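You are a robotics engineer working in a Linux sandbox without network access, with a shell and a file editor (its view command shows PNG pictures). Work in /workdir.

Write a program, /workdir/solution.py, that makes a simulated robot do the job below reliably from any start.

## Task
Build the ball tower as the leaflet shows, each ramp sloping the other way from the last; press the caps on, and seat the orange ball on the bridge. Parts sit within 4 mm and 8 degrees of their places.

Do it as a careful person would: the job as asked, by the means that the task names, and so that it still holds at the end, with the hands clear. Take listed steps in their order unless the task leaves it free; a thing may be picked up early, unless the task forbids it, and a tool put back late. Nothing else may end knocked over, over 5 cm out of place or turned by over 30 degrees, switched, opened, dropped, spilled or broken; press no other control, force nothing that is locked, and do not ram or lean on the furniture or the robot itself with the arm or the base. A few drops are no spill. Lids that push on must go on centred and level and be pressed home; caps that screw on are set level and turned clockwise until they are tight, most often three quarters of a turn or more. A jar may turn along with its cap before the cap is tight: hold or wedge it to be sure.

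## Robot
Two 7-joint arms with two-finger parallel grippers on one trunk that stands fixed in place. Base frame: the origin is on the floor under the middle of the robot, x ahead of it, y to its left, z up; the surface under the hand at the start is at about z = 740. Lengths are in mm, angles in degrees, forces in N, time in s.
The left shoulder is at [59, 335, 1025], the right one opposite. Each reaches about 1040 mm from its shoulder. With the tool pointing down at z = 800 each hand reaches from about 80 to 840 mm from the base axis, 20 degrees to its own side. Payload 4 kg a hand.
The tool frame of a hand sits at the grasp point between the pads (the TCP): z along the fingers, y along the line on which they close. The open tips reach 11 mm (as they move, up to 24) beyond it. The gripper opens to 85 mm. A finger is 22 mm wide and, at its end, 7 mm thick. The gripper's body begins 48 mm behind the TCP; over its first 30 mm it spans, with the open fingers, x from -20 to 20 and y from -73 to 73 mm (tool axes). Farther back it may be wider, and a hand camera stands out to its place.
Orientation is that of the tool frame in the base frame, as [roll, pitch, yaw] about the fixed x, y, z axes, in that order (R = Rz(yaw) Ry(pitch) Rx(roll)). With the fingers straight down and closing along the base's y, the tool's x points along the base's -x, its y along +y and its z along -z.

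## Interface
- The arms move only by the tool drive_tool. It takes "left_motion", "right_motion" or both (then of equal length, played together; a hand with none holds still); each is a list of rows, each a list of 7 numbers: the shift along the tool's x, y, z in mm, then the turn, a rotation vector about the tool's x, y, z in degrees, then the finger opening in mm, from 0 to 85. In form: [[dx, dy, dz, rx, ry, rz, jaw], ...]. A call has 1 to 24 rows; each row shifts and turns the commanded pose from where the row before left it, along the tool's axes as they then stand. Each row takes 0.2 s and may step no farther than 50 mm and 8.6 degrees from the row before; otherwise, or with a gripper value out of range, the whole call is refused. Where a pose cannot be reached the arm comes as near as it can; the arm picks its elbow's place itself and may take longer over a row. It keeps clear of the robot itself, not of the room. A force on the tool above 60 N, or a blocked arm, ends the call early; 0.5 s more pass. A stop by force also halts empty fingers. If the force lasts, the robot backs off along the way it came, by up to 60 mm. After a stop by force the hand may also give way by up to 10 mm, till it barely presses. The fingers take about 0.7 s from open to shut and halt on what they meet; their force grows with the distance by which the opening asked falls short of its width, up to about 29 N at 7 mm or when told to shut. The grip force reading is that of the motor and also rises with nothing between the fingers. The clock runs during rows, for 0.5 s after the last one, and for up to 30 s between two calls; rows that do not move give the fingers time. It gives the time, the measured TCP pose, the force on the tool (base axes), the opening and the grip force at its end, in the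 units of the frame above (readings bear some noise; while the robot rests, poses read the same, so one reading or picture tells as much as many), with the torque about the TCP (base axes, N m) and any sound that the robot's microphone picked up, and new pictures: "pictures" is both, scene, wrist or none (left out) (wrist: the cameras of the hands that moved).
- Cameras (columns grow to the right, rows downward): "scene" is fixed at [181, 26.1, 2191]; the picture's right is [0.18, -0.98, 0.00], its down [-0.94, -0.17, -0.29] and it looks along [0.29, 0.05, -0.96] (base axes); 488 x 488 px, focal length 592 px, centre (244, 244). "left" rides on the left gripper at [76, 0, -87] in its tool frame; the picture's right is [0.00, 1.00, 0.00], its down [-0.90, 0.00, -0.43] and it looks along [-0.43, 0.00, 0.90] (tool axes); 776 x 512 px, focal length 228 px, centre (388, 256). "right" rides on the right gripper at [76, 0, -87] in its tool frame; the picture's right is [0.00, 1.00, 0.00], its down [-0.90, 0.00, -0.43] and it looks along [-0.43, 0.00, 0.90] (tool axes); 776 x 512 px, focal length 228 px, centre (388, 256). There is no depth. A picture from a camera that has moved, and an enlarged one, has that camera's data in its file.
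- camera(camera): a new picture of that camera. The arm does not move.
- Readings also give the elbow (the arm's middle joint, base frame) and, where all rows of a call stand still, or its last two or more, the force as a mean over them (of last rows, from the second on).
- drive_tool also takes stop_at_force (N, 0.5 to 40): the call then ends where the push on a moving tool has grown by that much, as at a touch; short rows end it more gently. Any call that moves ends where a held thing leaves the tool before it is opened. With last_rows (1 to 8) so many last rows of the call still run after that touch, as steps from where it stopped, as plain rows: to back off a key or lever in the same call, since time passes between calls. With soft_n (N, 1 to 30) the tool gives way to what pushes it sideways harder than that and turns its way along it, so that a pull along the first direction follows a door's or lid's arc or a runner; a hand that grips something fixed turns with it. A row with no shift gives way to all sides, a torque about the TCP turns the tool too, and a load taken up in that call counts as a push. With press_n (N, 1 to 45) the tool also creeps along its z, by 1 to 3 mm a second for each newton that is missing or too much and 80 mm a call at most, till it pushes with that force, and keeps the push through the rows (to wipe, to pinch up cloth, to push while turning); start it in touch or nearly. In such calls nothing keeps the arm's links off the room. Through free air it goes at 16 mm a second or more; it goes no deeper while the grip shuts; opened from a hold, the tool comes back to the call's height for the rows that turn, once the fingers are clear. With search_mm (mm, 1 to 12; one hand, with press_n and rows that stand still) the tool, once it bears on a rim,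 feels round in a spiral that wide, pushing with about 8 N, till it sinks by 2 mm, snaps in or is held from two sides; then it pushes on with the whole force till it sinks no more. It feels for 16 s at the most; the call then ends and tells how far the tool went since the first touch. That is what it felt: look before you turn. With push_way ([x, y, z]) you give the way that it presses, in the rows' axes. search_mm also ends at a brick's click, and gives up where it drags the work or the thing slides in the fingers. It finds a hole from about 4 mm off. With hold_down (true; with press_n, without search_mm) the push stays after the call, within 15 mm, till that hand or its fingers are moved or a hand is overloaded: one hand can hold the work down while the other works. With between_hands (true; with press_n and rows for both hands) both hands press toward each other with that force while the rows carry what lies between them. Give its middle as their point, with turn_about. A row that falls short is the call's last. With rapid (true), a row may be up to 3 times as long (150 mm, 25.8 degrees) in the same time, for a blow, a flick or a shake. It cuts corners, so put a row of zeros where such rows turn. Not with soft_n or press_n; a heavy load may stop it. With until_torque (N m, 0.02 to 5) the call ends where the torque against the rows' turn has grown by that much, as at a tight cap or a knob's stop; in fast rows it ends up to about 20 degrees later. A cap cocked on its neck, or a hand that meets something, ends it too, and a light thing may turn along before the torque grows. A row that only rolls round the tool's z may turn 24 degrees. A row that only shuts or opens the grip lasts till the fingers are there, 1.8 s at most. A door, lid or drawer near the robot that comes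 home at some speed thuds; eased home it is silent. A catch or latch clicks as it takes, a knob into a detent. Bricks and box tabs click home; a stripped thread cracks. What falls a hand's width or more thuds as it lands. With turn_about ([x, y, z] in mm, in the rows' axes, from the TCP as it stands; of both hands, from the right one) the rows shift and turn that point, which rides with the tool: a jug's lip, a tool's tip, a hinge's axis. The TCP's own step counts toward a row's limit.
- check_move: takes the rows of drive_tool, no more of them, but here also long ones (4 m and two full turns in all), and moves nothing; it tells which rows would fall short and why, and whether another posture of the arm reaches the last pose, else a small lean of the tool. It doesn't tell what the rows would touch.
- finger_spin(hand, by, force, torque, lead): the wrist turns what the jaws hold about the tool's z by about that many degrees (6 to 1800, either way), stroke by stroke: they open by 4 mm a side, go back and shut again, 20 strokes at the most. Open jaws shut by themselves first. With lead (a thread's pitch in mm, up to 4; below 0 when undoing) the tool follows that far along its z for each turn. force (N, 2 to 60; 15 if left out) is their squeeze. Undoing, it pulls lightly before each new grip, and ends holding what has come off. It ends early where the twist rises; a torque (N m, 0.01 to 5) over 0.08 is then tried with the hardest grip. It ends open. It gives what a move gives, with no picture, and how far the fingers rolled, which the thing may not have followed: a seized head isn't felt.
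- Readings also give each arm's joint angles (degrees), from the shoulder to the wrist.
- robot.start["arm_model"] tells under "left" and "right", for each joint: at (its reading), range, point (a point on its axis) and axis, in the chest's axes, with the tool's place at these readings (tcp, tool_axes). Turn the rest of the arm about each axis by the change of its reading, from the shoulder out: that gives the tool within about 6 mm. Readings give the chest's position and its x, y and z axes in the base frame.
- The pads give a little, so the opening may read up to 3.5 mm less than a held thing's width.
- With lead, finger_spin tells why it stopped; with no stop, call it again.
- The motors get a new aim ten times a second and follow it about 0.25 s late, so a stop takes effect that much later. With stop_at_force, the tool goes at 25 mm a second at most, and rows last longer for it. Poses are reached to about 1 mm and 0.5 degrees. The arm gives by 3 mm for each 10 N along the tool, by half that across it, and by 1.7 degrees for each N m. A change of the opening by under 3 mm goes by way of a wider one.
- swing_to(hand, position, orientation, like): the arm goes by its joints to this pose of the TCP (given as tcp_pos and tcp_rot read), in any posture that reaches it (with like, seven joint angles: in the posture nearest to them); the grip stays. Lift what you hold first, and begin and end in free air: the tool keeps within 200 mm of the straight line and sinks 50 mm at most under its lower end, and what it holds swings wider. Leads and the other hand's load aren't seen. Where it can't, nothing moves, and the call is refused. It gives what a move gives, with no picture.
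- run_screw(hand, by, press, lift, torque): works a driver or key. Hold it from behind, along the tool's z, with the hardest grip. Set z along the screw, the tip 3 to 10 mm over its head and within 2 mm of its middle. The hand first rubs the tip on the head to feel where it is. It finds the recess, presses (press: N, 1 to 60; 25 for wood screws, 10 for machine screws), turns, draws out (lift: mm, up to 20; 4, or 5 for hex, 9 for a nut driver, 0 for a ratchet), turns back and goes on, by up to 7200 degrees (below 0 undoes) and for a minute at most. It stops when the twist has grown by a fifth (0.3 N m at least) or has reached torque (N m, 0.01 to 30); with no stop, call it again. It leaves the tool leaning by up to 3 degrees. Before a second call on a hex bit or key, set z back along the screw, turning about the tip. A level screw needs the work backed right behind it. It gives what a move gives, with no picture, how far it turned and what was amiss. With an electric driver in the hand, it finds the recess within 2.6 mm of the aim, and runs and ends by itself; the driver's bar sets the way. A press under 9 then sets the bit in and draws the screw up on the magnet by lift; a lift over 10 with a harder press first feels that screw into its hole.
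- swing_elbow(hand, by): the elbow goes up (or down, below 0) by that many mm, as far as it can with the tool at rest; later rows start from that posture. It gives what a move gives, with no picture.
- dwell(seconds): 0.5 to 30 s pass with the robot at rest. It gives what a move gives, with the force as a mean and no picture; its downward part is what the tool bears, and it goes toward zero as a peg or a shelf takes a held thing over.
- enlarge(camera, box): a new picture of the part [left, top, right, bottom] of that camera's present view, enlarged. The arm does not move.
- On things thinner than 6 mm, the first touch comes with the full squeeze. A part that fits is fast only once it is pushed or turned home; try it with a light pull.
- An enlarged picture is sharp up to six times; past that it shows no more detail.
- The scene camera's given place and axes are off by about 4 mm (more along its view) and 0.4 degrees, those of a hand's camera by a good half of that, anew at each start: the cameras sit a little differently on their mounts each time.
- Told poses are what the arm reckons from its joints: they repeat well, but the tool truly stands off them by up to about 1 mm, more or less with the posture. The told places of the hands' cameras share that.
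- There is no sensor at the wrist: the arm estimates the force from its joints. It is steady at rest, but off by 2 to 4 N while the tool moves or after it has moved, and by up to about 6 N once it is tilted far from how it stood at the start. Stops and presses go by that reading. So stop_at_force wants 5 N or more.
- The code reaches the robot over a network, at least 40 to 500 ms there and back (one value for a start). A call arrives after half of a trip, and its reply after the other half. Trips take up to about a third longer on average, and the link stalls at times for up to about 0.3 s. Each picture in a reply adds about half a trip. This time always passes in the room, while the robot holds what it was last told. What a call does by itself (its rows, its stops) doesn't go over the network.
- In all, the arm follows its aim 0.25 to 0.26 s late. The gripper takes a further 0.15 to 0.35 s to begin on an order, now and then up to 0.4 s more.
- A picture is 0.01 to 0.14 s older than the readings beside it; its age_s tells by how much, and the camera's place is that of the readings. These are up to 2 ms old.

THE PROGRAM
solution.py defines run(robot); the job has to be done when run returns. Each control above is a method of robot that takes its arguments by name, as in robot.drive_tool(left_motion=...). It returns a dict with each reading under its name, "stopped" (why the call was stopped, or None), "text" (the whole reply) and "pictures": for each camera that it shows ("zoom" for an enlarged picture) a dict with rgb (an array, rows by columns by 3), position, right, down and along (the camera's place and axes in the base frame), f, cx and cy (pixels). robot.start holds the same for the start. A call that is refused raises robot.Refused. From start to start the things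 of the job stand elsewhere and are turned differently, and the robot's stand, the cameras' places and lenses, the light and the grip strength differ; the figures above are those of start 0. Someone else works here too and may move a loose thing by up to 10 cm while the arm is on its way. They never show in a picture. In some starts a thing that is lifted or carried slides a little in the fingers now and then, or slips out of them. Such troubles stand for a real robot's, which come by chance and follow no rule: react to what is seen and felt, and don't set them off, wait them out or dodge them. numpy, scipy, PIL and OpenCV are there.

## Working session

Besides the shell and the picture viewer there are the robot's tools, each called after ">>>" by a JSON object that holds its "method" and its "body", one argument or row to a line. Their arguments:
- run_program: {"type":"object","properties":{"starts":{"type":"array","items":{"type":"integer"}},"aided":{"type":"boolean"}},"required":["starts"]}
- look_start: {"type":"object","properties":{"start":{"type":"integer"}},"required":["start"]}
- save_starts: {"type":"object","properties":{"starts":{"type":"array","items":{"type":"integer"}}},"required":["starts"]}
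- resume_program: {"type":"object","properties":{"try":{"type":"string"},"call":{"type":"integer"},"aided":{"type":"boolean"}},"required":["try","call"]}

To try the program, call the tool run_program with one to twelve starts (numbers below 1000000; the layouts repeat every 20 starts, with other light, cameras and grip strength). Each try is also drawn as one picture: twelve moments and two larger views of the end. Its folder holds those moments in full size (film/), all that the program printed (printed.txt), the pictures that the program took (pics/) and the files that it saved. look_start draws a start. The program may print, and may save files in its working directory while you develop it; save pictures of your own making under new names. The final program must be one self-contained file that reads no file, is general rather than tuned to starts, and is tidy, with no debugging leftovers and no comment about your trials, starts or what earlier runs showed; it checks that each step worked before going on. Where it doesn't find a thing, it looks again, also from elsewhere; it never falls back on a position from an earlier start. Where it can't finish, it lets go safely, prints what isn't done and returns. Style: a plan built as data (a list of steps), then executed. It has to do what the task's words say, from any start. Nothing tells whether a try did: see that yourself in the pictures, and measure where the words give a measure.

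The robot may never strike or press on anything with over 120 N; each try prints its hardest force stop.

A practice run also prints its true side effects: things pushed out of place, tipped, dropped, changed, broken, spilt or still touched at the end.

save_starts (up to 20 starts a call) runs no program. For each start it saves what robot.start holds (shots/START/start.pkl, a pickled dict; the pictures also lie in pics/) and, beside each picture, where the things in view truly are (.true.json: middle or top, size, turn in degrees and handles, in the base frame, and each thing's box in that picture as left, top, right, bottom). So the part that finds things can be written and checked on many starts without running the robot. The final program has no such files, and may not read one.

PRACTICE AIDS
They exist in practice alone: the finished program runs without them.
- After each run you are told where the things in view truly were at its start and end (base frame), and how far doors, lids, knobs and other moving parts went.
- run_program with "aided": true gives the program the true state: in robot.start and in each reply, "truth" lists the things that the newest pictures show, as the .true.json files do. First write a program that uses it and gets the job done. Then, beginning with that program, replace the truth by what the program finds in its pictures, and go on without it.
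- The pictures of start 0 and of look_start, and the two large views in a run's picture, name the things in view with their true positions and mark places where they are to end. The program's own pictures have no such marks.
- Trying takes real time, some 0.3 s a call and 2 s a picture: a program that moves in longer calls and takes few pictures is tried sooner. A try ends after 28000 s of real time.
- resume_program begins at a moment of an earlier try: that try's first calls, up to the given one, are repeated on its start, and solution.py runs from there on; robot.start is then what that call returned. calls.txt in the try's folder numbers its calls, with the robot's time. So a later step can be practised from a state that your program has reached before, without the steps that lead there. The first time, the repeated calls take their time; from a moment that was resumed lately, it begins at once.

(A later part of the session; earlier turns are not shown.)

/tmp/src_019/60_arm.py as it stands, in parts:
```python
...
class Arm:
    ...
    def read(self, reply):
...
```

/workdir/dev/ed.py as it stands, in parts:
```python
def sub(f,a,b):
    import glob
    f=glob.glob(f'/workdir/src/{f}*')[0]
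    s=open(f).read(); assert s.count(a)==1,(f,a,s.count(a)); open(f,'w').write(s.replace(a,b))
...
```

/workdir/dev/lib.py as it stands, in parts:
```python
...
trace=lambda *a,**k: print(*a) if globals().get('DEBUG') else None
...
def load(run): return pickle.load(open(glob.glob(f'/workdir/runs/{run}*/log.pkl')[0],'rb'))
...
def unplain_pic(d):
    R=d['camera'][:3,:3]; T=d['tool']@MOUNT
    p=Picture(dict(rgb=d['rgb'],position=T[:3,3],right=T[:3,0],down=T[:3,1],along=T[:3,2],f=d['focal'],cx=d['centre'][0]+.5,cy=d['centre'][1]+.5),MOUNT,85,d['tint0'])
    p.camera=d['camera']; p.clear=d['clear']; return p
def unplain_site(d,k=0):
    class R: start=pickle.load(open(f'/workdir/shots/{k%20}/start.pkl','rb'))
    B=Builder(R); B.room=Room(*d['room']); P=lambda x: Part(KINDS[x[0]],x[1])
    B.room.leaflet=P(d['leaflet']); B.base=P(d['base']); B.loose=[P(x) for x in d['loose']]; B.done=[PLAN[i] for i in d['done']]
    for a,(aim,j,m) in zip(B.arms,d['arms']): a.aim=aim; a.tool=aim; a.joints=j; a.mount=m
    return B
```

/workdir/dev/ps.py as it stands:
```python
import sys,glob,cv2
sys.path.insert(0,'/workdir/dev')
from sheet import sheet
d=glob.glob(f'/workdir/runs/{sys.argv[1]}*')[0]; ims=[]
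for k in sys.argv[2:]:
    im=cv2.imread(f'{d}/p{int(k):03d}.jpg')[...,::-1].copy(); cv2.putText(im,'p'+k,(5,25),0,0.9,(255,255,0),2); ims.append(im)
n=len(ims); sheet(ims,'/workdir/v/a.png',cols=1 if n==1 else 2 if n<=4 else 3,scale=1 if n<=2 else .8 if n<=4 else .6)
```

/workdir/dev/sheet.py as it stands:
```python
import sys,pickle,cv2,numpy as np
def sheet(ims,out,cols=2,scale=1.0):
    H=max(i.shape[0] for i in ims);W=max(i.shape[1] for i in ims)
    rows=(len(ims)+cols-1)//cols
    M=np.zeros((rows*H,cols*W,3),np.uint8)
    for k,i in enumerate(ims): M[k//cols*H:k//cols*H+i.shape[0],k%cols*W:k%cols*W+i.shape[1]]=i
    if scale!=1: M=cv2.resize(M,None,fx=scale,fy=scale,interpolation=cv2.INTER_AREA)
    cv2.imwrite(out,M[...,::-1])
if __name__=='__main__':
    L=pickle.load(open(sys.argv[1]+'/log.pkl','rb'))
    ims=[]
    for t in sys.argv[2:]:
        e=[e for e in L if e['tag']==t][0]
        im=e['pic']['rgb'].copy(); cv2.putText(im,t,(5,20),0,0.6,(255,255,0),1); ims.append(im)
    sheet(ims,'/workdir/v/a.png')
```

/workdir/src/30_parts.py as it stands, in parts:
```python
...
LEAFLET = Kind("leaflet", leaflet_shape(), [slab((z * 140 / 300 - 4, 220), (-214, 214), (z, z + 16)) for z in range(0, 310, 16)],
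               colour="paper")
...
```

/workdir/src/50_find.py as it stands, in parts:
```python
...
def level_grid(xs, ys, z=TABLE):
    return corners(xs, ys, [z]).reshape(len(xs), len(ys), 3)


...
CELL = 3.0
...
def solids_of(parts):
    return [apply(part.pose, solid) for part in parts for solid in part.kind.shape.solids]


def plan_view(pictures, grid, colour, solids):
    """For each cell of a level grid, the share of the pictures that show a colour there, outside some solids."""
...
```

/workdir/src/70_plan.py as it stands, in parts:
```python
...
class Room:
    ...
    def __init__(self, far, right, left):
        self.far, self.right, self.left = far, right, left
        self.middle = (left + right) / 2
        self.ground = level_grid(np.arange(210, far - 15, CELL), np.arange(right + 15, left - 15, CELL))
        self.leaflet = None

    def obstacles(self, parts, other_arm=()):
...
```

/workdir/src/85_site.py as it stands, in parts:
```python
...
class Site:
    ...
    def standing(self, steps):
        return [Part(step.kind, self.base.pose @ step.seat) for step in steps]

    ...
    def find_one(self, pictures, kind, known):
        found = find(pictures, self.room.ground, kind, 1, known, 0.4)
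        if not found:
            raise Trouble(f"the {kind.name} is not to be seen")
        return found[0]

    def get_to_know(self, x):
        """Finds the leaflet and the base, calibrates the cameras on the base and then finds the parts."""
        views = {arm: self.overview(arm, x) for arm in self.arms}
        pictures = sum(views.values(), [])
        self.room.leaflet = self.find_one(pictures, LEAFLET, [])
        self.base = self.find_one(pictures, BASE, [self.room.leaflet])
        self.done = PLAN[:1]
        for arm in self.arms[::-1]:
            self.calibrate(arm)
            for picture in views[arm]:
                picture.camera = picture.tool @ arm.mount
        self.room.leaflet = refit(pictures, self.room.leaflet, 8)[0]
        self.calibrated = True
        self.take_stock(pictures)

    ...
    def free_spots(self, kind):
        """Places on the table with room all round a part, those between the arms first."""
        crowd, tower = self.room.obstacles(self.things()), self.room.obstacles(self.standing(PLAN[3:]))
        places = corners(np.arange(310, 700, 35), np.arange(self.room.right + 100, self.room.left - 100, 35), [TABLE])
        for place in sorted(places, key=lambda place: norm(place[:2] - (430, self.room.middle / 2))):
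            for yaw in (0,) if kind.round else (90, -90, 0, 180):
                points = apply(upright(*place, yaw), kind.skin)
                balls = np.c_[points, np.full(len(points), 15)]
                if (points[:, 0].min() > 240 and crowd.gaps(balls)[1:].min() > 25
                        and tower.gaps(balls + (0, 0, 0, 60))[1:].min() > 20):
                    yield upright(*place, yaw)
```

```bash
cd /workdir; cat src/90_build.py dev/trace.py dev/drop.py dev/ed.py dev/lib.py
```

```text
# ---------------------------------------------------------------- building

class Builder(Site):
    """Carries out the steps, checks each, and puts right what goes wrong."""

    sure = 0.75  # the share of a part's edges that a close look has to show

    def choose(self, parts, seat, things, hover=30):
        """The easiest way among some things to bring one of the parts to a seat, or None."""
        options = [move for arm in self.arms for move in moves(arm, parts, seat, self.obstacles(arm, things))]
        options.sort(key=lambda move: move.cost)
        return next((move for move in options[:6] + options[6:60:5] if self.is_feasible(move, things, hover)), None)

    def is_feasible(self, move, things, hover):
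        arm, kind = move.arm, move.part.kind
        start, end = move.part.pose @ move.grasp, move.goal @ move.grasp
        there = route(arm, arm.aim, arm.joints, overlook(start), self.obstacles(arm, things), move.opening)
        lifted = there and arm.postures(there[1], [raised(start, LIFT), start, raised(start, LIFT)])
        across = lifted and route(arm, raised(start, LIFT), lifted[-1][0], seat_view(arm, end, kind, hover),
                                  self.obstacles(arm, [thing for thing in things if thing is not move.part]),
                                  move.width, Part(kind, inverse(move.grasp)))
        return bool(across and arm.postures(across[1], [raised(end, 15), end, raised(end, LIFT), overlook(end)]))

    def effort(self, part):
        """The cost of taking a part from where it stands for the last step that needs its kind."""
        last = [step for step in PLAN if step.kind is part.kind][-1]
        move = self.choose([part], self.base.pose @ last.seat, self.standing(PLAN[:PLAN.index(last)]) + [part])
        return move.cost if move else np.inf

    # ------------------------------------------------------------ moving one part

    def pick(self, move):
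        """Looks closely at the part, takes it and lifts it; gives the part as it sits in the tool's frame."""
        arm, part = move.arm, move.part
        self.park(self.other(arm))
        arm.jaw = float(move.opening)
        self.travel(arm, overlook(part.pose @ move.grasp))
        picture = arm.look(arm.box_around(part.skin, 25))
        seen, score = refit([picture], part, 8 if not part.fallen else 4, self.things(but=part))
        trace('pick', part.kind.name, seen.pose[:3, 3] - part.pose[:3, 3], 'match %.2f' % score, picture=picture, parts=[seen])
        if score < self.sure:
            raise Trouble(f"the {part.kind.name} is not where it was")
        part.pose = seen.pose
        tool = part.pose @ move.grasp
        arm.go(raised(tool, LIFT))
        if arm.feel(tool, force=9) and arm.tool[2, 3] > tool[2, 3] + 2:
            raise Trouble(f"the fingers met something on the way down to the {part.kind.name}")
        arm.grip(0)
        trace('width', arm.width)
        if not -4.5 < arm.width - move.width < 3:
            raise Trouble(f"the fingers missed the {part.kind.name}")
        self.loose.remove(part)
        lag = step_of(inverse(arm.tool) @ tool) * (1, 0, 1, 0, 1, 0)  # the jaws centre the part in the other ways
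        held = Part(part.kind, nudge(lag) @ inverse(move.grasp))
        arm.go(raised(tool, LIFT))
        return held

    def measure_held(self, picture, held):
        """The part in the fingers where a picture shows it, as it was taken or slid down and tipped; else None."""
        part = Part(held.kind, picture.tool @ held.pose)
        frame = upright(*apply(picture.tool, (0, 0, 15)), bearing_of(picture.tool)[0])
        tip = 4.0 * (held.kind is not BALL)
        (kept,), score = fit([picture], [part], (0.5, 1.2, 2.5, 0.4, tip / 4, 0.5), (), frame)
        for drop in np.arange(6, held.kind.height - 8, 9):
            if score < 0.9:
                slid = [Part(part.kind, raised(part.pose, -drop))]
                slid, _ = fit([picture], slid, (1, 1.2, 6, 0.4, 4 * tip, 0.5), (), frame)
                (slid,), slid_score = fit([picture], slid, (0.4, 0.7, 2, 0.4, tip / 2, 0.5), (), frame)
                if slid_score > max(score + 0.08, self.sure):
                    kept, score = slid, slid_score
        trace('held', step_of(inverse(frame) @ kept.pose @ inverse(part.pose) @ frame), '%.2f' % score, dump=(picture, held))
        return kept if score > self.sure - 0.25 else None

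    def measure_seat(self, picture, step, goal, in_hand):
        """The goal, moved along with the parts that it rests on to where a picture shows them."""
        supports = self.standing(step.on)
        others = self.standing(done for done in self.done if done not in step.on) + [in_hand]
        for reach in (5, 15):
            seen, score = fit([picture], supports, (reach, reach, 1, 0, 0, reach / 4), others, upright(*goal[:3, 3]))
            trace('seat', (seen[0].pose @ inverse(supports[0].pose) @ goal - goal)[:3, 3], '%.2f' % score, picture=picture, parts=[in_hand] + seen)
            if score > self.sure - 0.1:
                return seen[0].pose @ inverse(supports[0].pose) @ goal
        raise Trouble(f"the seat of the {step.kind.name} is not where it was")

    def set_down(self, arm, held, goal, step):
        """Measures the part in the fingers and its seat, and lowers it until it sits; gives its pose there."""
        for _ in range(4):
            self.travel(arm, seat_view(arm, goal @ inverse(held.pose), held.kind, step.hover), held)
            if not arm.is_holding:
                raise Trouble(f"the {held.kind.name} has left the fingers")
            picture = arm.look(arm.box_around(np.vstack([apply(arm.tool, held.skin), apply(goal, held.kind.skin)]), 30))
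            in_hand = self.measure_held(picture, held)
            if in_hand:
                held.pose = inverse(picture.tool) @ in_hand.pose
            elif step.on:
                raise Trouble(f"the {held.kind.name} does not sit well in the fingers")
            found = self.measure_seat(picture, step, goal, in_hand) if step.on else goal
            lean = (found - goal)[:2, 3]
            entry = shift(*found[:3, :3] @ step.swerve) @ found @ inverse(held.pose)
            tool = shift(*-lean * step.plumb / max(norm(lean), 1.5)) @ found @ inverse(held.pose)
            if arm.feel(raised(entry, step.hover), raised(entry, 6), raised(tool, 5), raised(tool, -1.5), force=14):
                if arm.is_holding and arm.tool[2, 3] - tool[2, 3] < 13:  # the hand gives way after a stop
                    arm.feel(raised(tool, 2), force=10)
            trace('down', step_of(inverse(tool) @ arm.tool), arm.force, arm.width)
            if not arm.is_holding:
                raise Trouble(f"the {held.kind.name} has left the fingers")
            if arm.tool[2, 3] - tool[2, 3] < step.slack:
                return found
            arm.go(raised(entry, arm.aim[2, 3] - entry[2, 3] + 25))
        raise Trouble(f"the {held.kind.name} does not go onto its seat")

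    def press_home(self, arm, move, seat, snaps):
        """Presses a cap till it snaps: by its sides first, and else with the shut fingers on its top."""
        tool = arm.aim
        for force in (15, 20, 25):
            if arm.snaps == snaps:
                arm.press(force)
                trace('press', force, step_of(inverse(tool) @ arm.tool), arm.force, arm.snaps)
        arm.go(raised(tool, min(arm.aim[2, 3] - tool[2, 3] + 2, 1)))
        if arm.snaps == snaps:
            arm.grip(move.release)
            on_top = upright(*apply(seat, CAP.height * UP), bearing_of(tool)[0]) @ pinch(0, 0, -bearing_of(tool)[1])
            arm.go(raised(tool, 35))
            arm.grip(0)
            arm.feel(raised(on_top, 12), on_top, force=8)
            arm.press(28)
            arm.go(raised(on_top, 12))
            trace('pressed on top', arm.snaps)

    def let_go(self, arm, release):
        tool = arm.aim
        arm.grip(release)
        arm.go(tool @ shift(z=-25), overlook(tool))

    def check(self, arm, part, reach):
        """The part that was just set down as a close look shows it, if it is within some reach of its place."""
        picture = arm.look(arm.box_around(part.skin, 25))
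        frame = upright(*part.middle, part.heading)
        (seen,), score = fit([picture], [part], (reach, reach, reach, 2, 2, reach), self.things(), frame)
        off = seen.distance_to(part)
        trace('placed', step_of(inverse(frame) @ seen.pose @ inverse(part.pose) @ frame), 'off %.1f' % off, '%.2f' % score, picture=picture, parts=[seen])
        if score < self.sure - 0.1 or off > reach:
            raise Trouble(f"the {part.kind.name} does not sit where it should")
        return seen

    def bring(self, move, step):
        """Carries a part to a step's seat; if it cannot be set there, it goes back over where it was."""
        arm = move.arm
        trace('STEP', step.number, step.kind.name, arm.hand, move.part.pose[:2, 3], 'cost %.1f' % move.cost, bearing_of(move.part.pose @ move.grasp), bearing_of(move.goal @ move.grasp), move.opening, move.release)
        held, snaps = self.pick(move), arm.snaps
        try:
            seat = self.set_down(arm, held, move.goal, step)
        except Trouble:
            arm.grip(0)
            if arm.is_holding:
                arm.go(raised(arm.aim, 20))
                sagging = Part(held.kind, inverse(arm.aim) @ raised(arm.aim @ held.pose, -20))
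                self.travel(arm, raised(move.part.pose @ move.grasp, LIFT + 20), sagging)
            raise
        if step.press:
            self.press_home(arm, move, seat, snaps)
        self.let_go(arm, move.release)
        return Part(held.kind, seat)

    # ------------------------------------------------------------ making room

    def shift_to(self, move):
        placed = self.bring(move, Step(0, move.part.kind, None, slack=9))
        if placed.fallen and not placed.kind.round:
            self.look_again(VIEW_LINES[0])
        else:
            rotation = turn("z", placed.heading) @ turn("y", 90 * placed.fallen)
            placed = resting(placed.kind, rotation, placed.middle)
            self.loose.append(Part(placed.kind, shift(*(self.check(move.arm, placed, 8).middle - placed.middle)[:2]) @ placed.pose))

    def righting(self, part, spots, things, limit=np.inf):
        """A move that sets a part upright at one of some spots, or tips a wooden one so that it falls upright."""
        for spot in spots:
            roll = np.degrees(np.arctan2(part.pose[2, 1], part.pose[2, 2]))
            if part.fallen and not part.kind.round:
                seat = resting(part.kind, spot @ turn("x", roll - np.copysign(min(abs(roll), 57), roll)), spot[:3, 3]).pose
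            elif lean_of(part.pose) > 115:
                seat = resting(part.kind, spot @ turn("y", 80), spot[:3, 3]).pose
            else:
                seat = spot
            move = self.choose([part], seat, things)
            if move and self.effort(Part(part.kind, spot)) < limit:
                return move
        return None

    def laying(self, part, spots):
        """A move that lays a fallen part at one of some spots, turned so that it can be set upright from there."""
        on_side = turn("y", 90) if part.kind.round else turn("x", np.copysign(90, part.pose[2, 1]))
        for spot, yaw in itertools.product(spots, (180, 135, -135, 90, -90) if part.kind.round else (0, 180)):
            laid = resting(part.kind, spot @ turn("z", yaw) @ on_side, spot[:3, 3])
            move = self.choose([part], laid.pose, self.things())
            if move and self.righting(laid, [spot], self.things(but=part) + [laid]):
                return move
        return None

    def rearrange(self, part, limit=np.inf):
        """Moves a part to a handy place on the table, setting it upright; tells whether there was a way."""
        if not any(True for arm in self.arms for _ in holds_within_reach(arm, [part], self.obstacles(arm, self.things()))):
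            return False
        spots = list(itertools.islice(self.free_spots(part.kind), 0, 80, 5))
        move = self.righting(part, spots, self.things(), limit) or part.fallen and self.laying(part, spots)
        if move:
            self.shift_to(move)
        return bool(move)

    def tidy_up(self):
        """Stands the parts that have gone astray back on the table, before the tower grows in the way."""
        for _ in range(6):
            if not any(self.rearrange(part) for part in list(self.loose) if part.astray and part.kind is not RING):
                return

    def clear_around_tower(self):
        """Moves the parts that the tower would put out of reach."""
        for part in list(self.loose):
            near = np.all(np.abs(apply(inverse(self.base.pose @ PEG_ROW), part.middle)[:2]) < (330, 230))
            if near and part.kind not in (RING, CATCH, RUNOUT, YELLOW) and not part.fallen:
                effort = self.effort(part)
                trace('effort', part.kind.name, part.middle, effort)
                if effort > 5:
                    self.rearrange(part, effort - 1.5)

    # ------------------------------------------------------------ the steps

    def carry_out(self, step):
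        for _ in range(5):
            for arm in self.arms:
                if arm.is_wrist_flipped:
                    self.park(arm)
            parts = [part for part in self.loose if part.kind is step.kind]
            if not parts:
                raise Trouble(f"no {step.kind.name} is to be seen")
            standing = [part for part in parts if not part.fallen]
            move = standing and self.choose(standing, self.base.pose @ step.seat, self.things(), step.hover)
            if move:
                self.check(move.arm, self.bring(move, step), 4)
                self.done.append(step)
                return
            neighbours = [other for other in self.loose if other.kind not in (step.kind, RING)
                          and min(norm(other.skin[:, None] - part.skin).min() for part in parts) < 30]
            if not any(self.rearrange(part) for part in parts + neighbours):
                break
        raise Trouble(f"no {step.kind.name} is within reach")

    def free_hands(self):
        """Sets down what a hand still holds, opens the hand and lifts it."""
        for arm in self.arms:
            if not self.is_home(arm):
                if arm.is_holding:
                    arm.feel(raised(arm.aim, min(TABLE + 24 - arm.aim[2, 3], 0)), force=8)
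                arm.grip(max(arm.jaw, arm.width + 10, 30))
                arm.go(pulled_in(arm, raised(arm.aim, np.clip(1100 - arm.aim[2, 3], 0, 40))))

    def build(self, setbacks):
        """Works through the plan. After a setback it looks the table over and goes on from what it sees."""
        cleared, failures = False, 0
        for _ in range(3 * len(PLAN)):
            self.sure = 0.75 - 0.04 * failures
            try:
                if failures:
                    self.free_hands()
                if not self.calibrated:
                    self.get_to_know(VIEW_LINES[failures])
                elif failures:
                    self.look_again(VIEW_LINES[failures])
                    if failures < 4:
                        self.tidy_up()
                if not cleared:
                    self.clear_around_tower()
                    cleared = True
                for step in self.to_do()[:1]:
                    self.carry_out(step)
                failures = 0
            except setbacks as setback:
                print(f"Setback: {setback}.")
                trace('TROUBLE', setback)
                failures += 1
            if failures == len(VIEW_LINES) or not self.to_do():
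                return

    def withdraw(self, setbacks):
        if self.to_do():
            with suppress(*setbacks):
                self.free_hands()
        for arm in sorted(self.arms, key=self.is_home):
            with suppress(*setbacks):
                self.park(arm)


def run(robot):
    builder, setbacks = Builder(robot), (Trouble, robot.Refused)
    builder.build(setbacks)
    builder.withdraw(setbacks)
    left = ", ".join(f"{step.kind.name} (step {step.number})" for step in builder.to_do())
    print(f"Not done: {left}." if left else "The tower stands, with its caps on and the ball on the bridge.")


import pickle, time as _time, traceback
np.set_printoptions(precision=1, suppress=True, linewidth=200)
_LOG, _T0, _N = [], _time.time(), [0, 0]
_OUT = open('trace.txt', 'w')
def _plain(x):
    if isinstance(x, Picture): return dict(rgb=x.rgb, tool=x.tool, camera=x.camera, focal=x.focal, centre=x.centre, clear=x.clear, tint0=(x.logs[0, 0, [0, 2]] - x.logs[0, 0, 1] - x.tint[0, 0]))
    if isinstance(x, Part): return (x.kind.name, x.pose)
    if isinstance(x, Step): return PLAN.index(x) if x in PLAN else (x.kind.name, x.seat)
    if isinstance(x, Site): return dict(room=(x.room.far, x.room.right, x.room.left), leaflet=_plain(x.room.leaflet), base=_plain(x.base), loose=_plain(x.loose), done=_plain(x.done), arms=[(a.aim, a.joints, a.mount) for a in x.arms])
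    if isinstance(x, (list, tuple)): return [_plain(y) for y in x]
    return x
def trace(*words, picture=None, parts=(), dump=None):
    tag = ''
    if dump is not None: pickle.dump(_plain(dump), open('d%03d.pkl' % _N[1], 'wb'))
    if picture is not None:
        _N[0] += 1; tag = '[p%d]' % _N[0]
        im = picture.rgb.copy()
        for part in parts:
            o = Outline(picture, [part], [p for p in parts if p is not part]); g = o.gaps(o.pixels) * 1.5 / (0.4 * o.scale).clip(1.5)
            for p, d in zip(o.pixels, g): cv2.circle(im, tuple(int(round(x * 16)) for x in p), 14, (0, 255, 255) if d < 1.5 else (255, 0, 0), -1, cv2.LINE_AA, 4)
        cv2.imwrite('p%03d.jpg' % _N[0], im[..., ::-1])
    print('%4d c%d' % (_time.time() - _T0, _N[1]), *words, tag, file=_OUT, flush=True)
class _Spy:
    def __init__(self, robot): self.robot, self.start, self.Refused = robot, robot.start, robot.Refused
    def __getattr__(self, name):
        def call(**k):
            _N[1] += 1
            r = getattr(self.robot, name)(**k)
            if r.get('stopped') or 'heard' in r['text'] or 'out of reach' in r['text']: trace('  !', name, (r.get('stopped') or '')[:75], r.get('heard'), r['text'][r['text'].find('out of reach'):][:200].replace('\n', ' '))
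            _LOG.append((_N[1], r.get('truth') or [], {k: v for k, v in r.items() if 'tcp' in k or 'width' in k or 'joint' in k or k == 'time'}))
            return r
        return call
_run = run
def run(robot):
    try: _run(_Spy(robot))
    except Exception: print(traceback.format_exc()[-150:]); trace(traceback.format_exc())
    pickle.dump(_LOG, open('truth.pkl', 'wb'))

# practice harness: lets go of some parts on the way, to exercise the recovery
_RNG = [None]; _DROPS = set(); _NOW = [None]
_bring, _move = Builder.bring, Arm.move
def _bring2(self, move, step):
    if _RNG[0] is None:
        _RNG[0] = np.random.default_rng(int(self.base.pose[0, 3] * 1000) % 100000)
        _DROPS.update(DROP_CHOICE(_RNG[0]))
        trace('DROPS', sorted(_DROPS))
    _NOW[0] = PLAN.index(step) if step in PLAN else None
    return _bring(self, move, step)
def _move2(self, path):
    if _NOW[0] in _DROPS and self.is_holding and len(path) > 4:
        _DROPS.discard(_NOW[0])
        k = _RNG[0].integers(1, len(path) - 1)
        self.drive(path[:k])
        trace('DROP', PLAN[_NOW[0]].kind.name, self.tool[:3, 3], k, len(path))
        self.grip(self.width + 5); self.grip(0)
        raise Trouble('harness drop')
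    return _move(self, path)
Builder.bring, Arm.move = _bring2, _move2
def DROP_CHOICE(rng):
    return [int(i) for i in rng.choice(np.arange(1, 17), 2, replace=False)] + [int(rng.choice([17, 18, 18, 19])), 20]
def sub(f,a,b):
    import glob
    f=glob.glob(f'/workdir/src/{f}*')[0]
    s=open(f).read(); assert s.count(a)==1,(f,a,s.count(a)); open(f,'w').write(s.replace(a,b))
def block(f,a,z,b):
    """replace from a up to (not including) z; z=None: to the end"""
    import glob
    f=glob.glob(f'/workdir/src/{f}*')[0]
    s=open(f).read(); assert s.count(a)==1,(f,a,s.count(a)); i=s.index(a); j=len(s) if z is None else s.index(z,i+1)
    open(f,'w').write(s[:i]+b+s[j:])
import sys,pickle,glob,time
sys.path.insert(0,'/workdir/dev')
from sheet import sheet
for f in sorted(glob.glob('/workdir/src/*.py')): exec(compile(open(f).read(),f,'exec'))
trace=lambda *a,**k: print(*a) if globals().get('DEBUG') else None
np.set_printoptions(precision=2,suppress=True,linewidth=200)
def draw(pic,parts,others=(),mask=True):
    im=pic.rgb.copy()
    if mask:
        e=cv2.morphologyEx(np.uint8(pic.clear),cv2.MORPH_GRADIENT,np.ones((2,2)))>0; im[e]=(255,0,255)
    if parts:
        o=Outline(pic,parts,others); g=o.gaps(o.pixels)
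        for p,d in zip(o.pixels,g): cv2.circle(im,tuple(int(round(x*16)) for x in p),14,(0,255,255) if d<1.5 else (255,0,0),-1,cv2.LINE_AA,4)
    return im
def label(im,t): cv2.putText(im,t,(5,20),0,0.6,(255,255,0),1,cv2.LINE_AA); return im
def load(run): return pickle.load(open(glob.glob(f'/workdir/runs/{run}*/log.pkl')[0],'rb'))
def survey_pics(run): return [Picture(e['pic'],MOUNT,85,e['tint']) for e in load(run)]

import json,re
KINDS={k.name:k for k in [*KIT,BASE,LEAFLET]}
def pic_at(d,c,mount,opening):
    calls=[int(l.split()[0]) for l in open(d+'/calls.txt') if 'enlarge' in l]
    f=sorted(glob.glob(d+'/pics/*_zoom.png'),key=lambda f:int(f.split('/')[-1].split('_')[0]))[calls.index(c)]
    j=json.load(open(f[:-3]+'json')); j['rgb']=cv2.imread(f)[...,::-1]
    return Picture(j,mount,opening)
def picks(run):
    for d in sorted(glob.glob(f'/workdir/runs/{run}*')):
        M={}
        for l in open(d+'/trace.txt'):
            m=re.search(r'calib (\w+) \d \[(.*?)\]',l)
            if m: M[m[1]]=MOUNT@nudge(np.array(m[2].split(),float))
            m=re.search(r'STEP \d+ (.*) (left|right) \[(.*?)\]',l)
            if m: kind,hand,xy=KINDS[m[1]],m[2],np.array(m[3].split(),float)
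            m=re.search(r' c(\d+) pick .*\[(.*?)\] match',l)
            if m: yield d,kind,Part(kind,upright(*(xy+np.array(m[2].split(),float)[:2]),TABLE)),(int(m[1]),M[hand],39)
def unplain_pic(d):
    R=d['camera'][:3,:3]; T=d['tool']@MOUNT
    p=Picture(dict(rgb=d['rgb'],position=T[:3,3],right=T[:3,0],down=T[:3,1],along=T[:3,2],f=d['focal'],cx=d['centre'][0]+.5,cy=d['centre'][1]+.5),MOUNT,85,d['tint0'])
    p.camera=d['camera']; p.clear=d['clear']; return p
def unplain_site(d,k=0):
    class R: start=pickle.load(open(f'/workdir/shots/{k%20}/start.pkl','rb'))
    B=Builder(R); B.room=Room(*d['room']); P=lambda x: Part(KINDS[x[0]],x[1])
    B.room.leaflet=P(d['leaflet']); B.base=P(d['base']); B.loose=[P(x) for x in d['loose']]; B.done=[PLAN[i] for i in d['done']]
    for a,(aim,j,m) in zip(B.arms,d['arms']): a.aim=aim; a.tool=aim; a.joints=j; a.mount=m
    return B
```

```bash
cd /workdir; cat dev/t26.py dev/t23.py dev/t24.py dev/t22.py; grep -n "TROUBLE\|DROP\|hint\|dump\|recognise\|audit\|stock" runs/021_start171/trace.txt | cut -c1-170 | head -90
```

```text
exec(open('/workdir/dev/lib.py').read())
A=sys.argv[1:]
for a in A:
    r,s,c,k=a.split(':'); d=f'/workdir/runs/{r}_start{s}'; kind=KINDS[k.replace('_',' ')]
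    cs=[int(x) for x in re.findall(r' c(\d+) dump',open(d+'/trace.txt').read())]; c=min(x for x in cs if x>=int(c))
    P,S=pickle.load(open(d+'/d%03d.pkl'%c,'rb')); P=[unplain_pic(p) for p in P]; B=unplain_site(S,int(s))
    B.track_down=lambda *a:None; B.take_stock(P); t=time.time()
    H=[];trace=lambda *a,**k: H.append('%s %d %s'%(a[2].round(),a[3],a[4]))
    hints(P,B.room.ground,kind,B.things()+[B.room.leaflet]); print(a,B.missing(kind),'%.0fs'%(time.time()-t),'; '.join(H[:4]),flush=True)
    trace=lambda *a,**k:None
exec(open('/workdir/dev/lib.py').read())
ims=[]
A=[int(a) for a in sys.argv[2:]]
for s,c in zip(A[::2],A[1::2]):
    P,S,name,place,yaw=pickle.load(open(f'/workdir/runs/{sys.argv[1]}_start{s}/d{c:03d}.pkl','rb')); P=[unplain_pic(p) for p in P]; B=unplain_site(S,s)
    part,sc=recognise(P,KINDS[name],place,yaw,B.things()); print(part.middle,part.heading,lean_of(part.pose),sc)
    for p in P:
        (q,),s1=fit([p],[part],(1.2,1.2,1.2,0,0,0),B.things())
        ims.append(label(draw(p,[q],B.things(),False),'%.2f'%s1))
sheet(ims,'/workdir/v/a.png',cols=3,scale=.62)
exec(open('/workdir/dev/lib.py').read())
def fake(move):
    print('   MOVE',move.arm.hand,'%.1f'%move.cost,'w%.0f'%move.width,bearing_of(move.part.pose@move.grasp).round(),bearing_of(move.goal@move.grasp).round(),move.goal[:3,3].round(),round(lean_of(move.goal)),'%.0fs'%(time.time()-t),flush=True)
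if __name__=='__main__':
  A=[int(a) for a in sys.argv[2:]]
  for s,c in zip(A[::2],A[1::2]):
    P,S,name,place,yaw=pickle.load(open(f'/workdir/runs/{sys.argv[1]}_start{s}/d{c:03d}.pkl','rb')); P=[unplain_pic(p) for p in P]; B=unplain_site(S,s)
    for a in B.arms: a.aim=a.tool=B.home(a); a.joints=a.postures(a.joints,between(a.chain(a.joints)[0],B.home(a),20))[-1][0] if a.postures(a.joints,between(a.chain(a.joints)[0],B.home(a),20)) else a.joints
    part,sc=recognise(P,KINDS[name],place,yaw,B.things()); print(s,c,name,part.middle.round(),round(part.heading),round(lean_of(part.pose)),'%.2f'%sc,len(B.done))
    B.loose.append(part); B.shift_to=fake; t=time.time()
    B.rearrange(part) or print('   NONE','%.0fs'%(time.time()-t))
exec(open('/workdir/dev/lib.py').read())
import re
for d in sorted(glob.glob('/workdir/runs/020*')):
    seen=set()
    T=open(d+'/trace.txt').read()
    L=pickle.load(open(d+'/truth.pkl','rb'))
    for m in re.finditer(r' c(\d+)   recognise ([a-z -]+) \[(.*?)\] (\S+) (\S+) (\S+)',T):
        key=(m[2],tuple(np.round(np.array(m[3].split(),float)/20)))
        if key in seen: continue
        seen.add(key)
        P,S,name,place,yaw=pickle.load(open(d+'/d%03d.pkl'%int(m[1]),'rb')); P=[unplain_pic(p) for p in P]; B=unplain_site(S,int(d[-3:]))
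        t=time.time(); part,sc=recognise(P,KINDS[name],place,yaw,B.things())
        print(d[-3:],m[1],name[:6],len(P),'old',m[3],m[4],m[5],m[6],'new',part.middle.round(),round(part.heading),round(lean_of(part.pose)),'%.2f'%sc,'%ds'%(time.time()-t),flush=True)
32:  98 c36 stock 21 1 
34: 112 c36 DROPS [1, 15, 17, 20] 
67: 373 c102 DROP catch pad [708.3  85.7 821.6] 1 9 
68: 379 c108 TROUBLE harness drop 
69: 404 c125 dump 
70: 404 c125 audit base [ 0.5 -0.6  0. ] 0.94 
98: 413 c125 stock 21 1 
206: 933 c339 DROP blue pillar [682.4 -36.9 847.1] 9 19 
207: 939 c345 TROUBLE harness drop 
208: 963 c362 dump 
209: 964 c362 audit base [-0.1 -0.2  0. ] 0.86 
217: 970 c362 stock 7 15 
218: 970 c362 audit 10 ramp 0.92 [ 0.8 -0.  -0.2 -0.5  0.1  0.1] 
219: 971 c362 audit 2 run-out 0.82 [-0.2 -0.1 -0.5  0.1 -0.  -0.2] 
220: 971 c362 audit 2 catch pad 0.88 [ 0.2  0.3 -1.2  0.1  0.  -0. ] 
244:1061 c403 DROP bridge [ 576.5  153.3 1033.2] 19 21 
246:1068 c409 TROUBLE harness drop 
247:1096 c426 dump 
248:1096 c426 audit base [ 0.1 -0.2  0. ] 0.72 
257:1104 c426   hint bridge [240. 266. 755.] 90.0 0.56 
258:1104 c426   hint bridge [ 243. -271.  755.] 90.0 0.53 
259:1104 c426   hint bridge [546. 167. 800.] 261.0 0.49 
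260:1104 c426   hint bridge [612. 134. 775.] 75.0 0.47 
261:1104 c426   hint bridge [597. 215. 850.] 276.0 0.42 
262:1104 c426   hint bridge [561.  56. 925.] 252.0 0.35 
263:1154 c434   recognise bridge [226.9 275.3 783.4] 90 175 0.35 [p72]
264:1154 c434   recognise bridge [226.9 275.3 783.4] 90 175 0.35 [p73]
265:1154 c434   recognise bridge [226.9 275.3 783.4] 90 175 0.35 [p74]
266:1154 c434   dump 
267:1211 c441   recognise bridge [ 236.  -285.3  762.2] -90 163 0.33 [p75]
268:1211 c441   recognise bridge [ 236.  -285.3  762.2] -90 163 0.33 [p76]
269:1211 c441   recognise bridge [ 236.  -285.3  762.2] -90 163 0.33 [p77]
270:1211 c441   dump 
271:1273 c448   recognise bridge [519.2 178.2 786.2] -92 83 0.32 [p78]
272:1273 c448   recognise bridge [519.2 178.2 786.2] -92 83 0.32 [p79]
273:1273 c448   recognise bridge [519.2 178.2 786.2] -92 83 0.32 [p80]
274:1273 c448   dump 
275:1273 c448 stock 4 17 
276:1273 c448 audit 11 red pillar 0.85 [-0.2 -0.5 -1.2  0.   0.   0. ] 
277:1273 c448 audit 11 blue pillar 0.92 [ 0.5  0.1 -1.1  0.1 -0.   0. ] 
278:1273 c448 audit 2 run-out 0.69 [-0.5  0.3 -0.5 -0.1  0.1 -0.2] 
279:1309 c454 audit 2 run-out 0.72 [-0.3  0.5 -1.2 -0.1 -0.   0.1] 
280:1309 c454 audit 2 catch pad 0.42 [ 0.6  0.3 -0.5  0.   0.  -0.4] 
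281:1325 c461 audit 2 catch pad 0.40 [ 0.4 -0.2 -1.   0.1  0.   0.1] 
294:1334 c461   hint bridge [240. 266. 755.] 90.0 0.56 
295:1334 c461   hint bridge [576. 215. 775.] 63.0 0.54 
296:1334 c461   hint bridge [ 243. -271.  755.] 90.0 0.53 
297:1334 c461   hint bridge [567. 149. 775.] 285.0 0.47 
298:1334 c461   hint bridge [594.  86. 925.] 288.0 0.38 
299:1375 c468   recognise bridge [231.1 265.4 752.3] 90 87 0.00 [p81]
300:1375 c468   recognise bridge [231.1 265.4 752.3] 90 87 0.00 [p82]
301:1375 c468   recognise bridge [231.1 265.4 752.3] 90 87 0.00 [p83]
302:1375 c468   dump 
303:1427 c475   recognise bridge [589.  219.8 765.8] 59 77 0.00 [p84]
304:1427 c475   recognise bridge [589.  219.8 765.8] 59 77 0.00 [p85]
305:1427 c475   recognise bridge [589.  219.8 765.8] 59 77 0.00 [p86]
306:1427 c475   dump 
307:1472 c482   recognise bridge [ 231.2 -267.5  766.2] -90 175 0.36 [p87]
308:1472 c482   recognise bridge [ 231.2 -267.5  766.2] -90 175 0.36 [p88]
309:1472 c482   recognise bridge [ 231.2 -267.5  766.2] -90 175 0.36 [p89]
310:1472 c482   dump 
311:1474 c482   hint catch pad [576. 125. 975.] 0.0 0.69 
312:1474 c482   hint catch pad [549.  74. 775.] 0.0 0.60 
313:1474 c482   hint catch pad [564. 221. 825.] 147.0 0.58 
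314:1474 c482   hint catch pad [603. 140. 775.] 0.0 0.54 
315:1474 c482   hint catch pad [591.  92. 850.] 0.0 0.54 
316:1474 c482   hint catch pad [ 579.  308. 1000.] 0.0 0.53 
317:1474 c482   hint catch pad [231. 137. 755.] 0.0 0.51 
318:1474 c482   hint catch pad [ 231. -313.  755.] 0.0 0.50 
319:1474 c482   hint catch pad [ 231. -265.  755.] 0.0 0.50 
320:1474 c482   hint catch pad [561. 194. 975.] 51.0 0.46 
321:1474 c482   hint catch pad [ 579.  176. 1000.] 96.0 0.44 
322:1531 c489   recognise catch pad [591.4 128.5 961.7] 175 133 0.31 [p90]
323:1531 c489   recognise catch pad [591.4 128.5 961.7] 175 133 0.31 [p91]
324:1531 c489   recognise catch pad [591.4 128.5 961.7] 175 133 0.31 [p92]
325:1531 c489   dump 
326:1573 c497   recognise catch pad [577.7  68.9 772.4] 2 174 0.22 [p93]
327:1573 c497   recognise catch pad [577.7  68.9 772.4] 2 174 0.22 [p94]
328:1573 c497   recognise catch pad [577.7  68.9 772.4] 2 174 0.22 [p95]
329:1573 c497   dump 
330:1622 c503   recognise catch pad [623.7 189.1 834.5] -35 135 0.42 [p96]
331:1622 c503   recognise catch pad [623.7 189.1 834.5] -35 135 0.42 [p97]
332:1622 c503   recognise catch pad [623.7 189.1 834.5] -35 135 0.42 [p98]
333:1622 c503   dump 
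334:1622 c503 stock 4 16 
341:1622 c503 TROUBLE no catch pad is to be seen 
342:1664 c520 dump 
343:1665 c520 audit base [-0.1 -0.5  0. ] 0.71 
356:1676 c520   hint bridge [573. 215. 775.] 63.0 0.54 
357:1676 c520   hint bridge [525. 158. 875.] 264.0 0.50 
```

```bash
cd /workdir; cat > dev/t27.py <<'E'
exec(open('/workdir/dev/lib.py').read())
ims=[]
for a in sys.argv[1:]:
    r,s,c=a.split(':'); d=f'/workdir/runs/{r}_start{s}'
    cs=[int(x) for x in re.findall(r' c(\d+) dump',open(d+'/trace.txt').read())]; c=min(x for x in cs if x>=int(c))
    P,S=pickle.load(open(d+'/d%03d.pkl'%c,'rb')); P=[unplain_pic(p) for p in P]; B=unplain_site(S,int(s))
    g=level_grid(np.arange(150,800,3.),np.arange(B.room.right,B.room.left,3.))
    v=plan_view(P,g,'wood',solids_of(B.standing(B.done)+[B.room.leaflet]))
    print(a,B.room.far,B.room.right,B.room.left,[ (int(x),round(float(m),2)) for x,m in zip(g[:40:3,0,0],v.mean(1)[:40:3])])
    ims.append(cv2.resize(np.uint8(np.dstack([v]*3)*255)[::-1,::-1],(776,430)))
sheet(ims,'/workdir/v/a.png',cols=2,scale=.7)
E
python3 dev/t27.py 021:171:426 021:172:0 021:173:206 021:174:0
```

```text
021:171:426 1016.0 -430.0 762.0 [(150, 0.77), (159, 0.79), (168, 0.6), (177, 0.63), (186, 0.59), (195, 0.61), (204, 0.65), (213, 0.78), (222, 0.72), (231, 0.73), (240, 0.74), (249, 0.03), (258, 0.01), (267, 0.0)]
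021:172:0 1000.0 -486.0 710.0 [(150, 0.98), (159, 0.98), (168, 0.66), (177, 0.7), (186, 0.71), (195, 0.29), (204, 0.03), (213, 0.01), (222, 0.01), (231, 0.0), (240, 0.0), (249, 0.0), (258, 0.0), (267, 0.0)]
021:173:206 984.0 -678.0 510.0 [(150, 0.99), (159, 1.0), (168, 0.94), (177, 0.94), (186, 0.97), (195, 0.71), (204, 0.02), (213, 0.01), (222, 0.0), (231, 0.01), (240, 0.03), (249, 0.02), (258, 0.01), (267, 0.0)]
021:174:0 968.0 -690.0 498.0 [(150, 0.99), (159, 0.99), (168, 0.73), (177, 0.76), (186, 0.83), (195, 0.25), (204, 0.02), (213, 0.01), (222, 0.01), (231, 0.01), (240, 0.01), (249, 0.01), (258, 0.01), (267, 0.01)]
```

View /workdir/v/a.png

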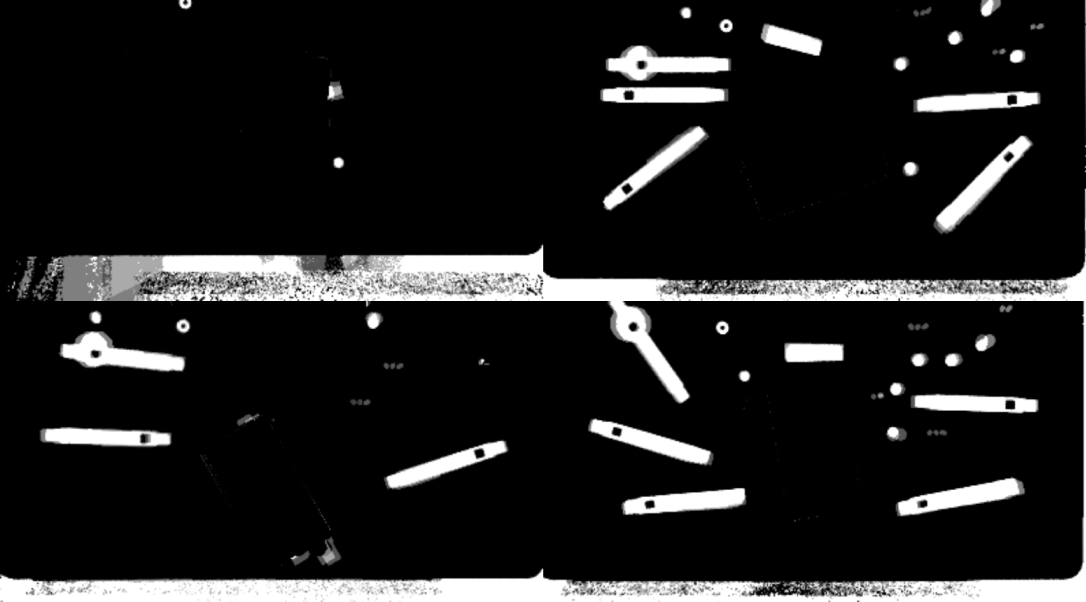

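```bash
cd /workdir; cat > /tmp/e.py <<'E'
exec(open('/workdir/dev/ed.py').read())
sub('70','''        self.ground = level_grid(np.arange(210, far - 15, CELL), np.arange(right + 15, left - 15, CELL))
        self.leaflet = None
''','''        self.ground = level_grid(np.arange(180, far - 15, CELL), np.arange(right + 15, left - 15, CELL))
        self.leaflet = None

    def find_near_edge(self, pictures):
        """Leaves the wooden floor in front of the table out of the ground."""
        self.ground = self.ground[np.argmax(plan_view(pictures, self.ground, "wood", []).mean(1) < 0.15):]
''')
sub('85','''        self.room.leaflet = self.find_one(pictures, LEAFLET, [])
''','''        self.room.find_near_edge(pictures)
        self.room.leaflet = self.find_one(pictures, LEAFLET, [])
''')
sub('85','points[:, 0].min() > 240 and','points[:, 0].min() > self.room.ground[0, 0, 0] + 30 and')
E
python3 /tmp/e.py; sed -i 's/    B.track_down=lambda/    B.room.find_near_edge(P); print(B.room.ground[0,0]); B.track_down=lambda/' dev/t26.py; python3 dev/t26.py 021:171:426:bridge 021:171:520:bridge 021:173:243:ramp; python3 dev/ps.py 021_start171 78 79 80 84 85 86
```

```text
[ 249. -415.  740.]
021:171:426:bridge 1 5s [570. 155. 805.] 279 0.46; [600. 254. 790.] 45 0.32
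[ 249. -415.  740.]
021:171:520:bridge 1 5s [570. 155. 790.] 282 0.56; [534. 224. 895.] 99 0.32
[ 201. -663.  740.]
021:173:243:ramp 1 2s 
```

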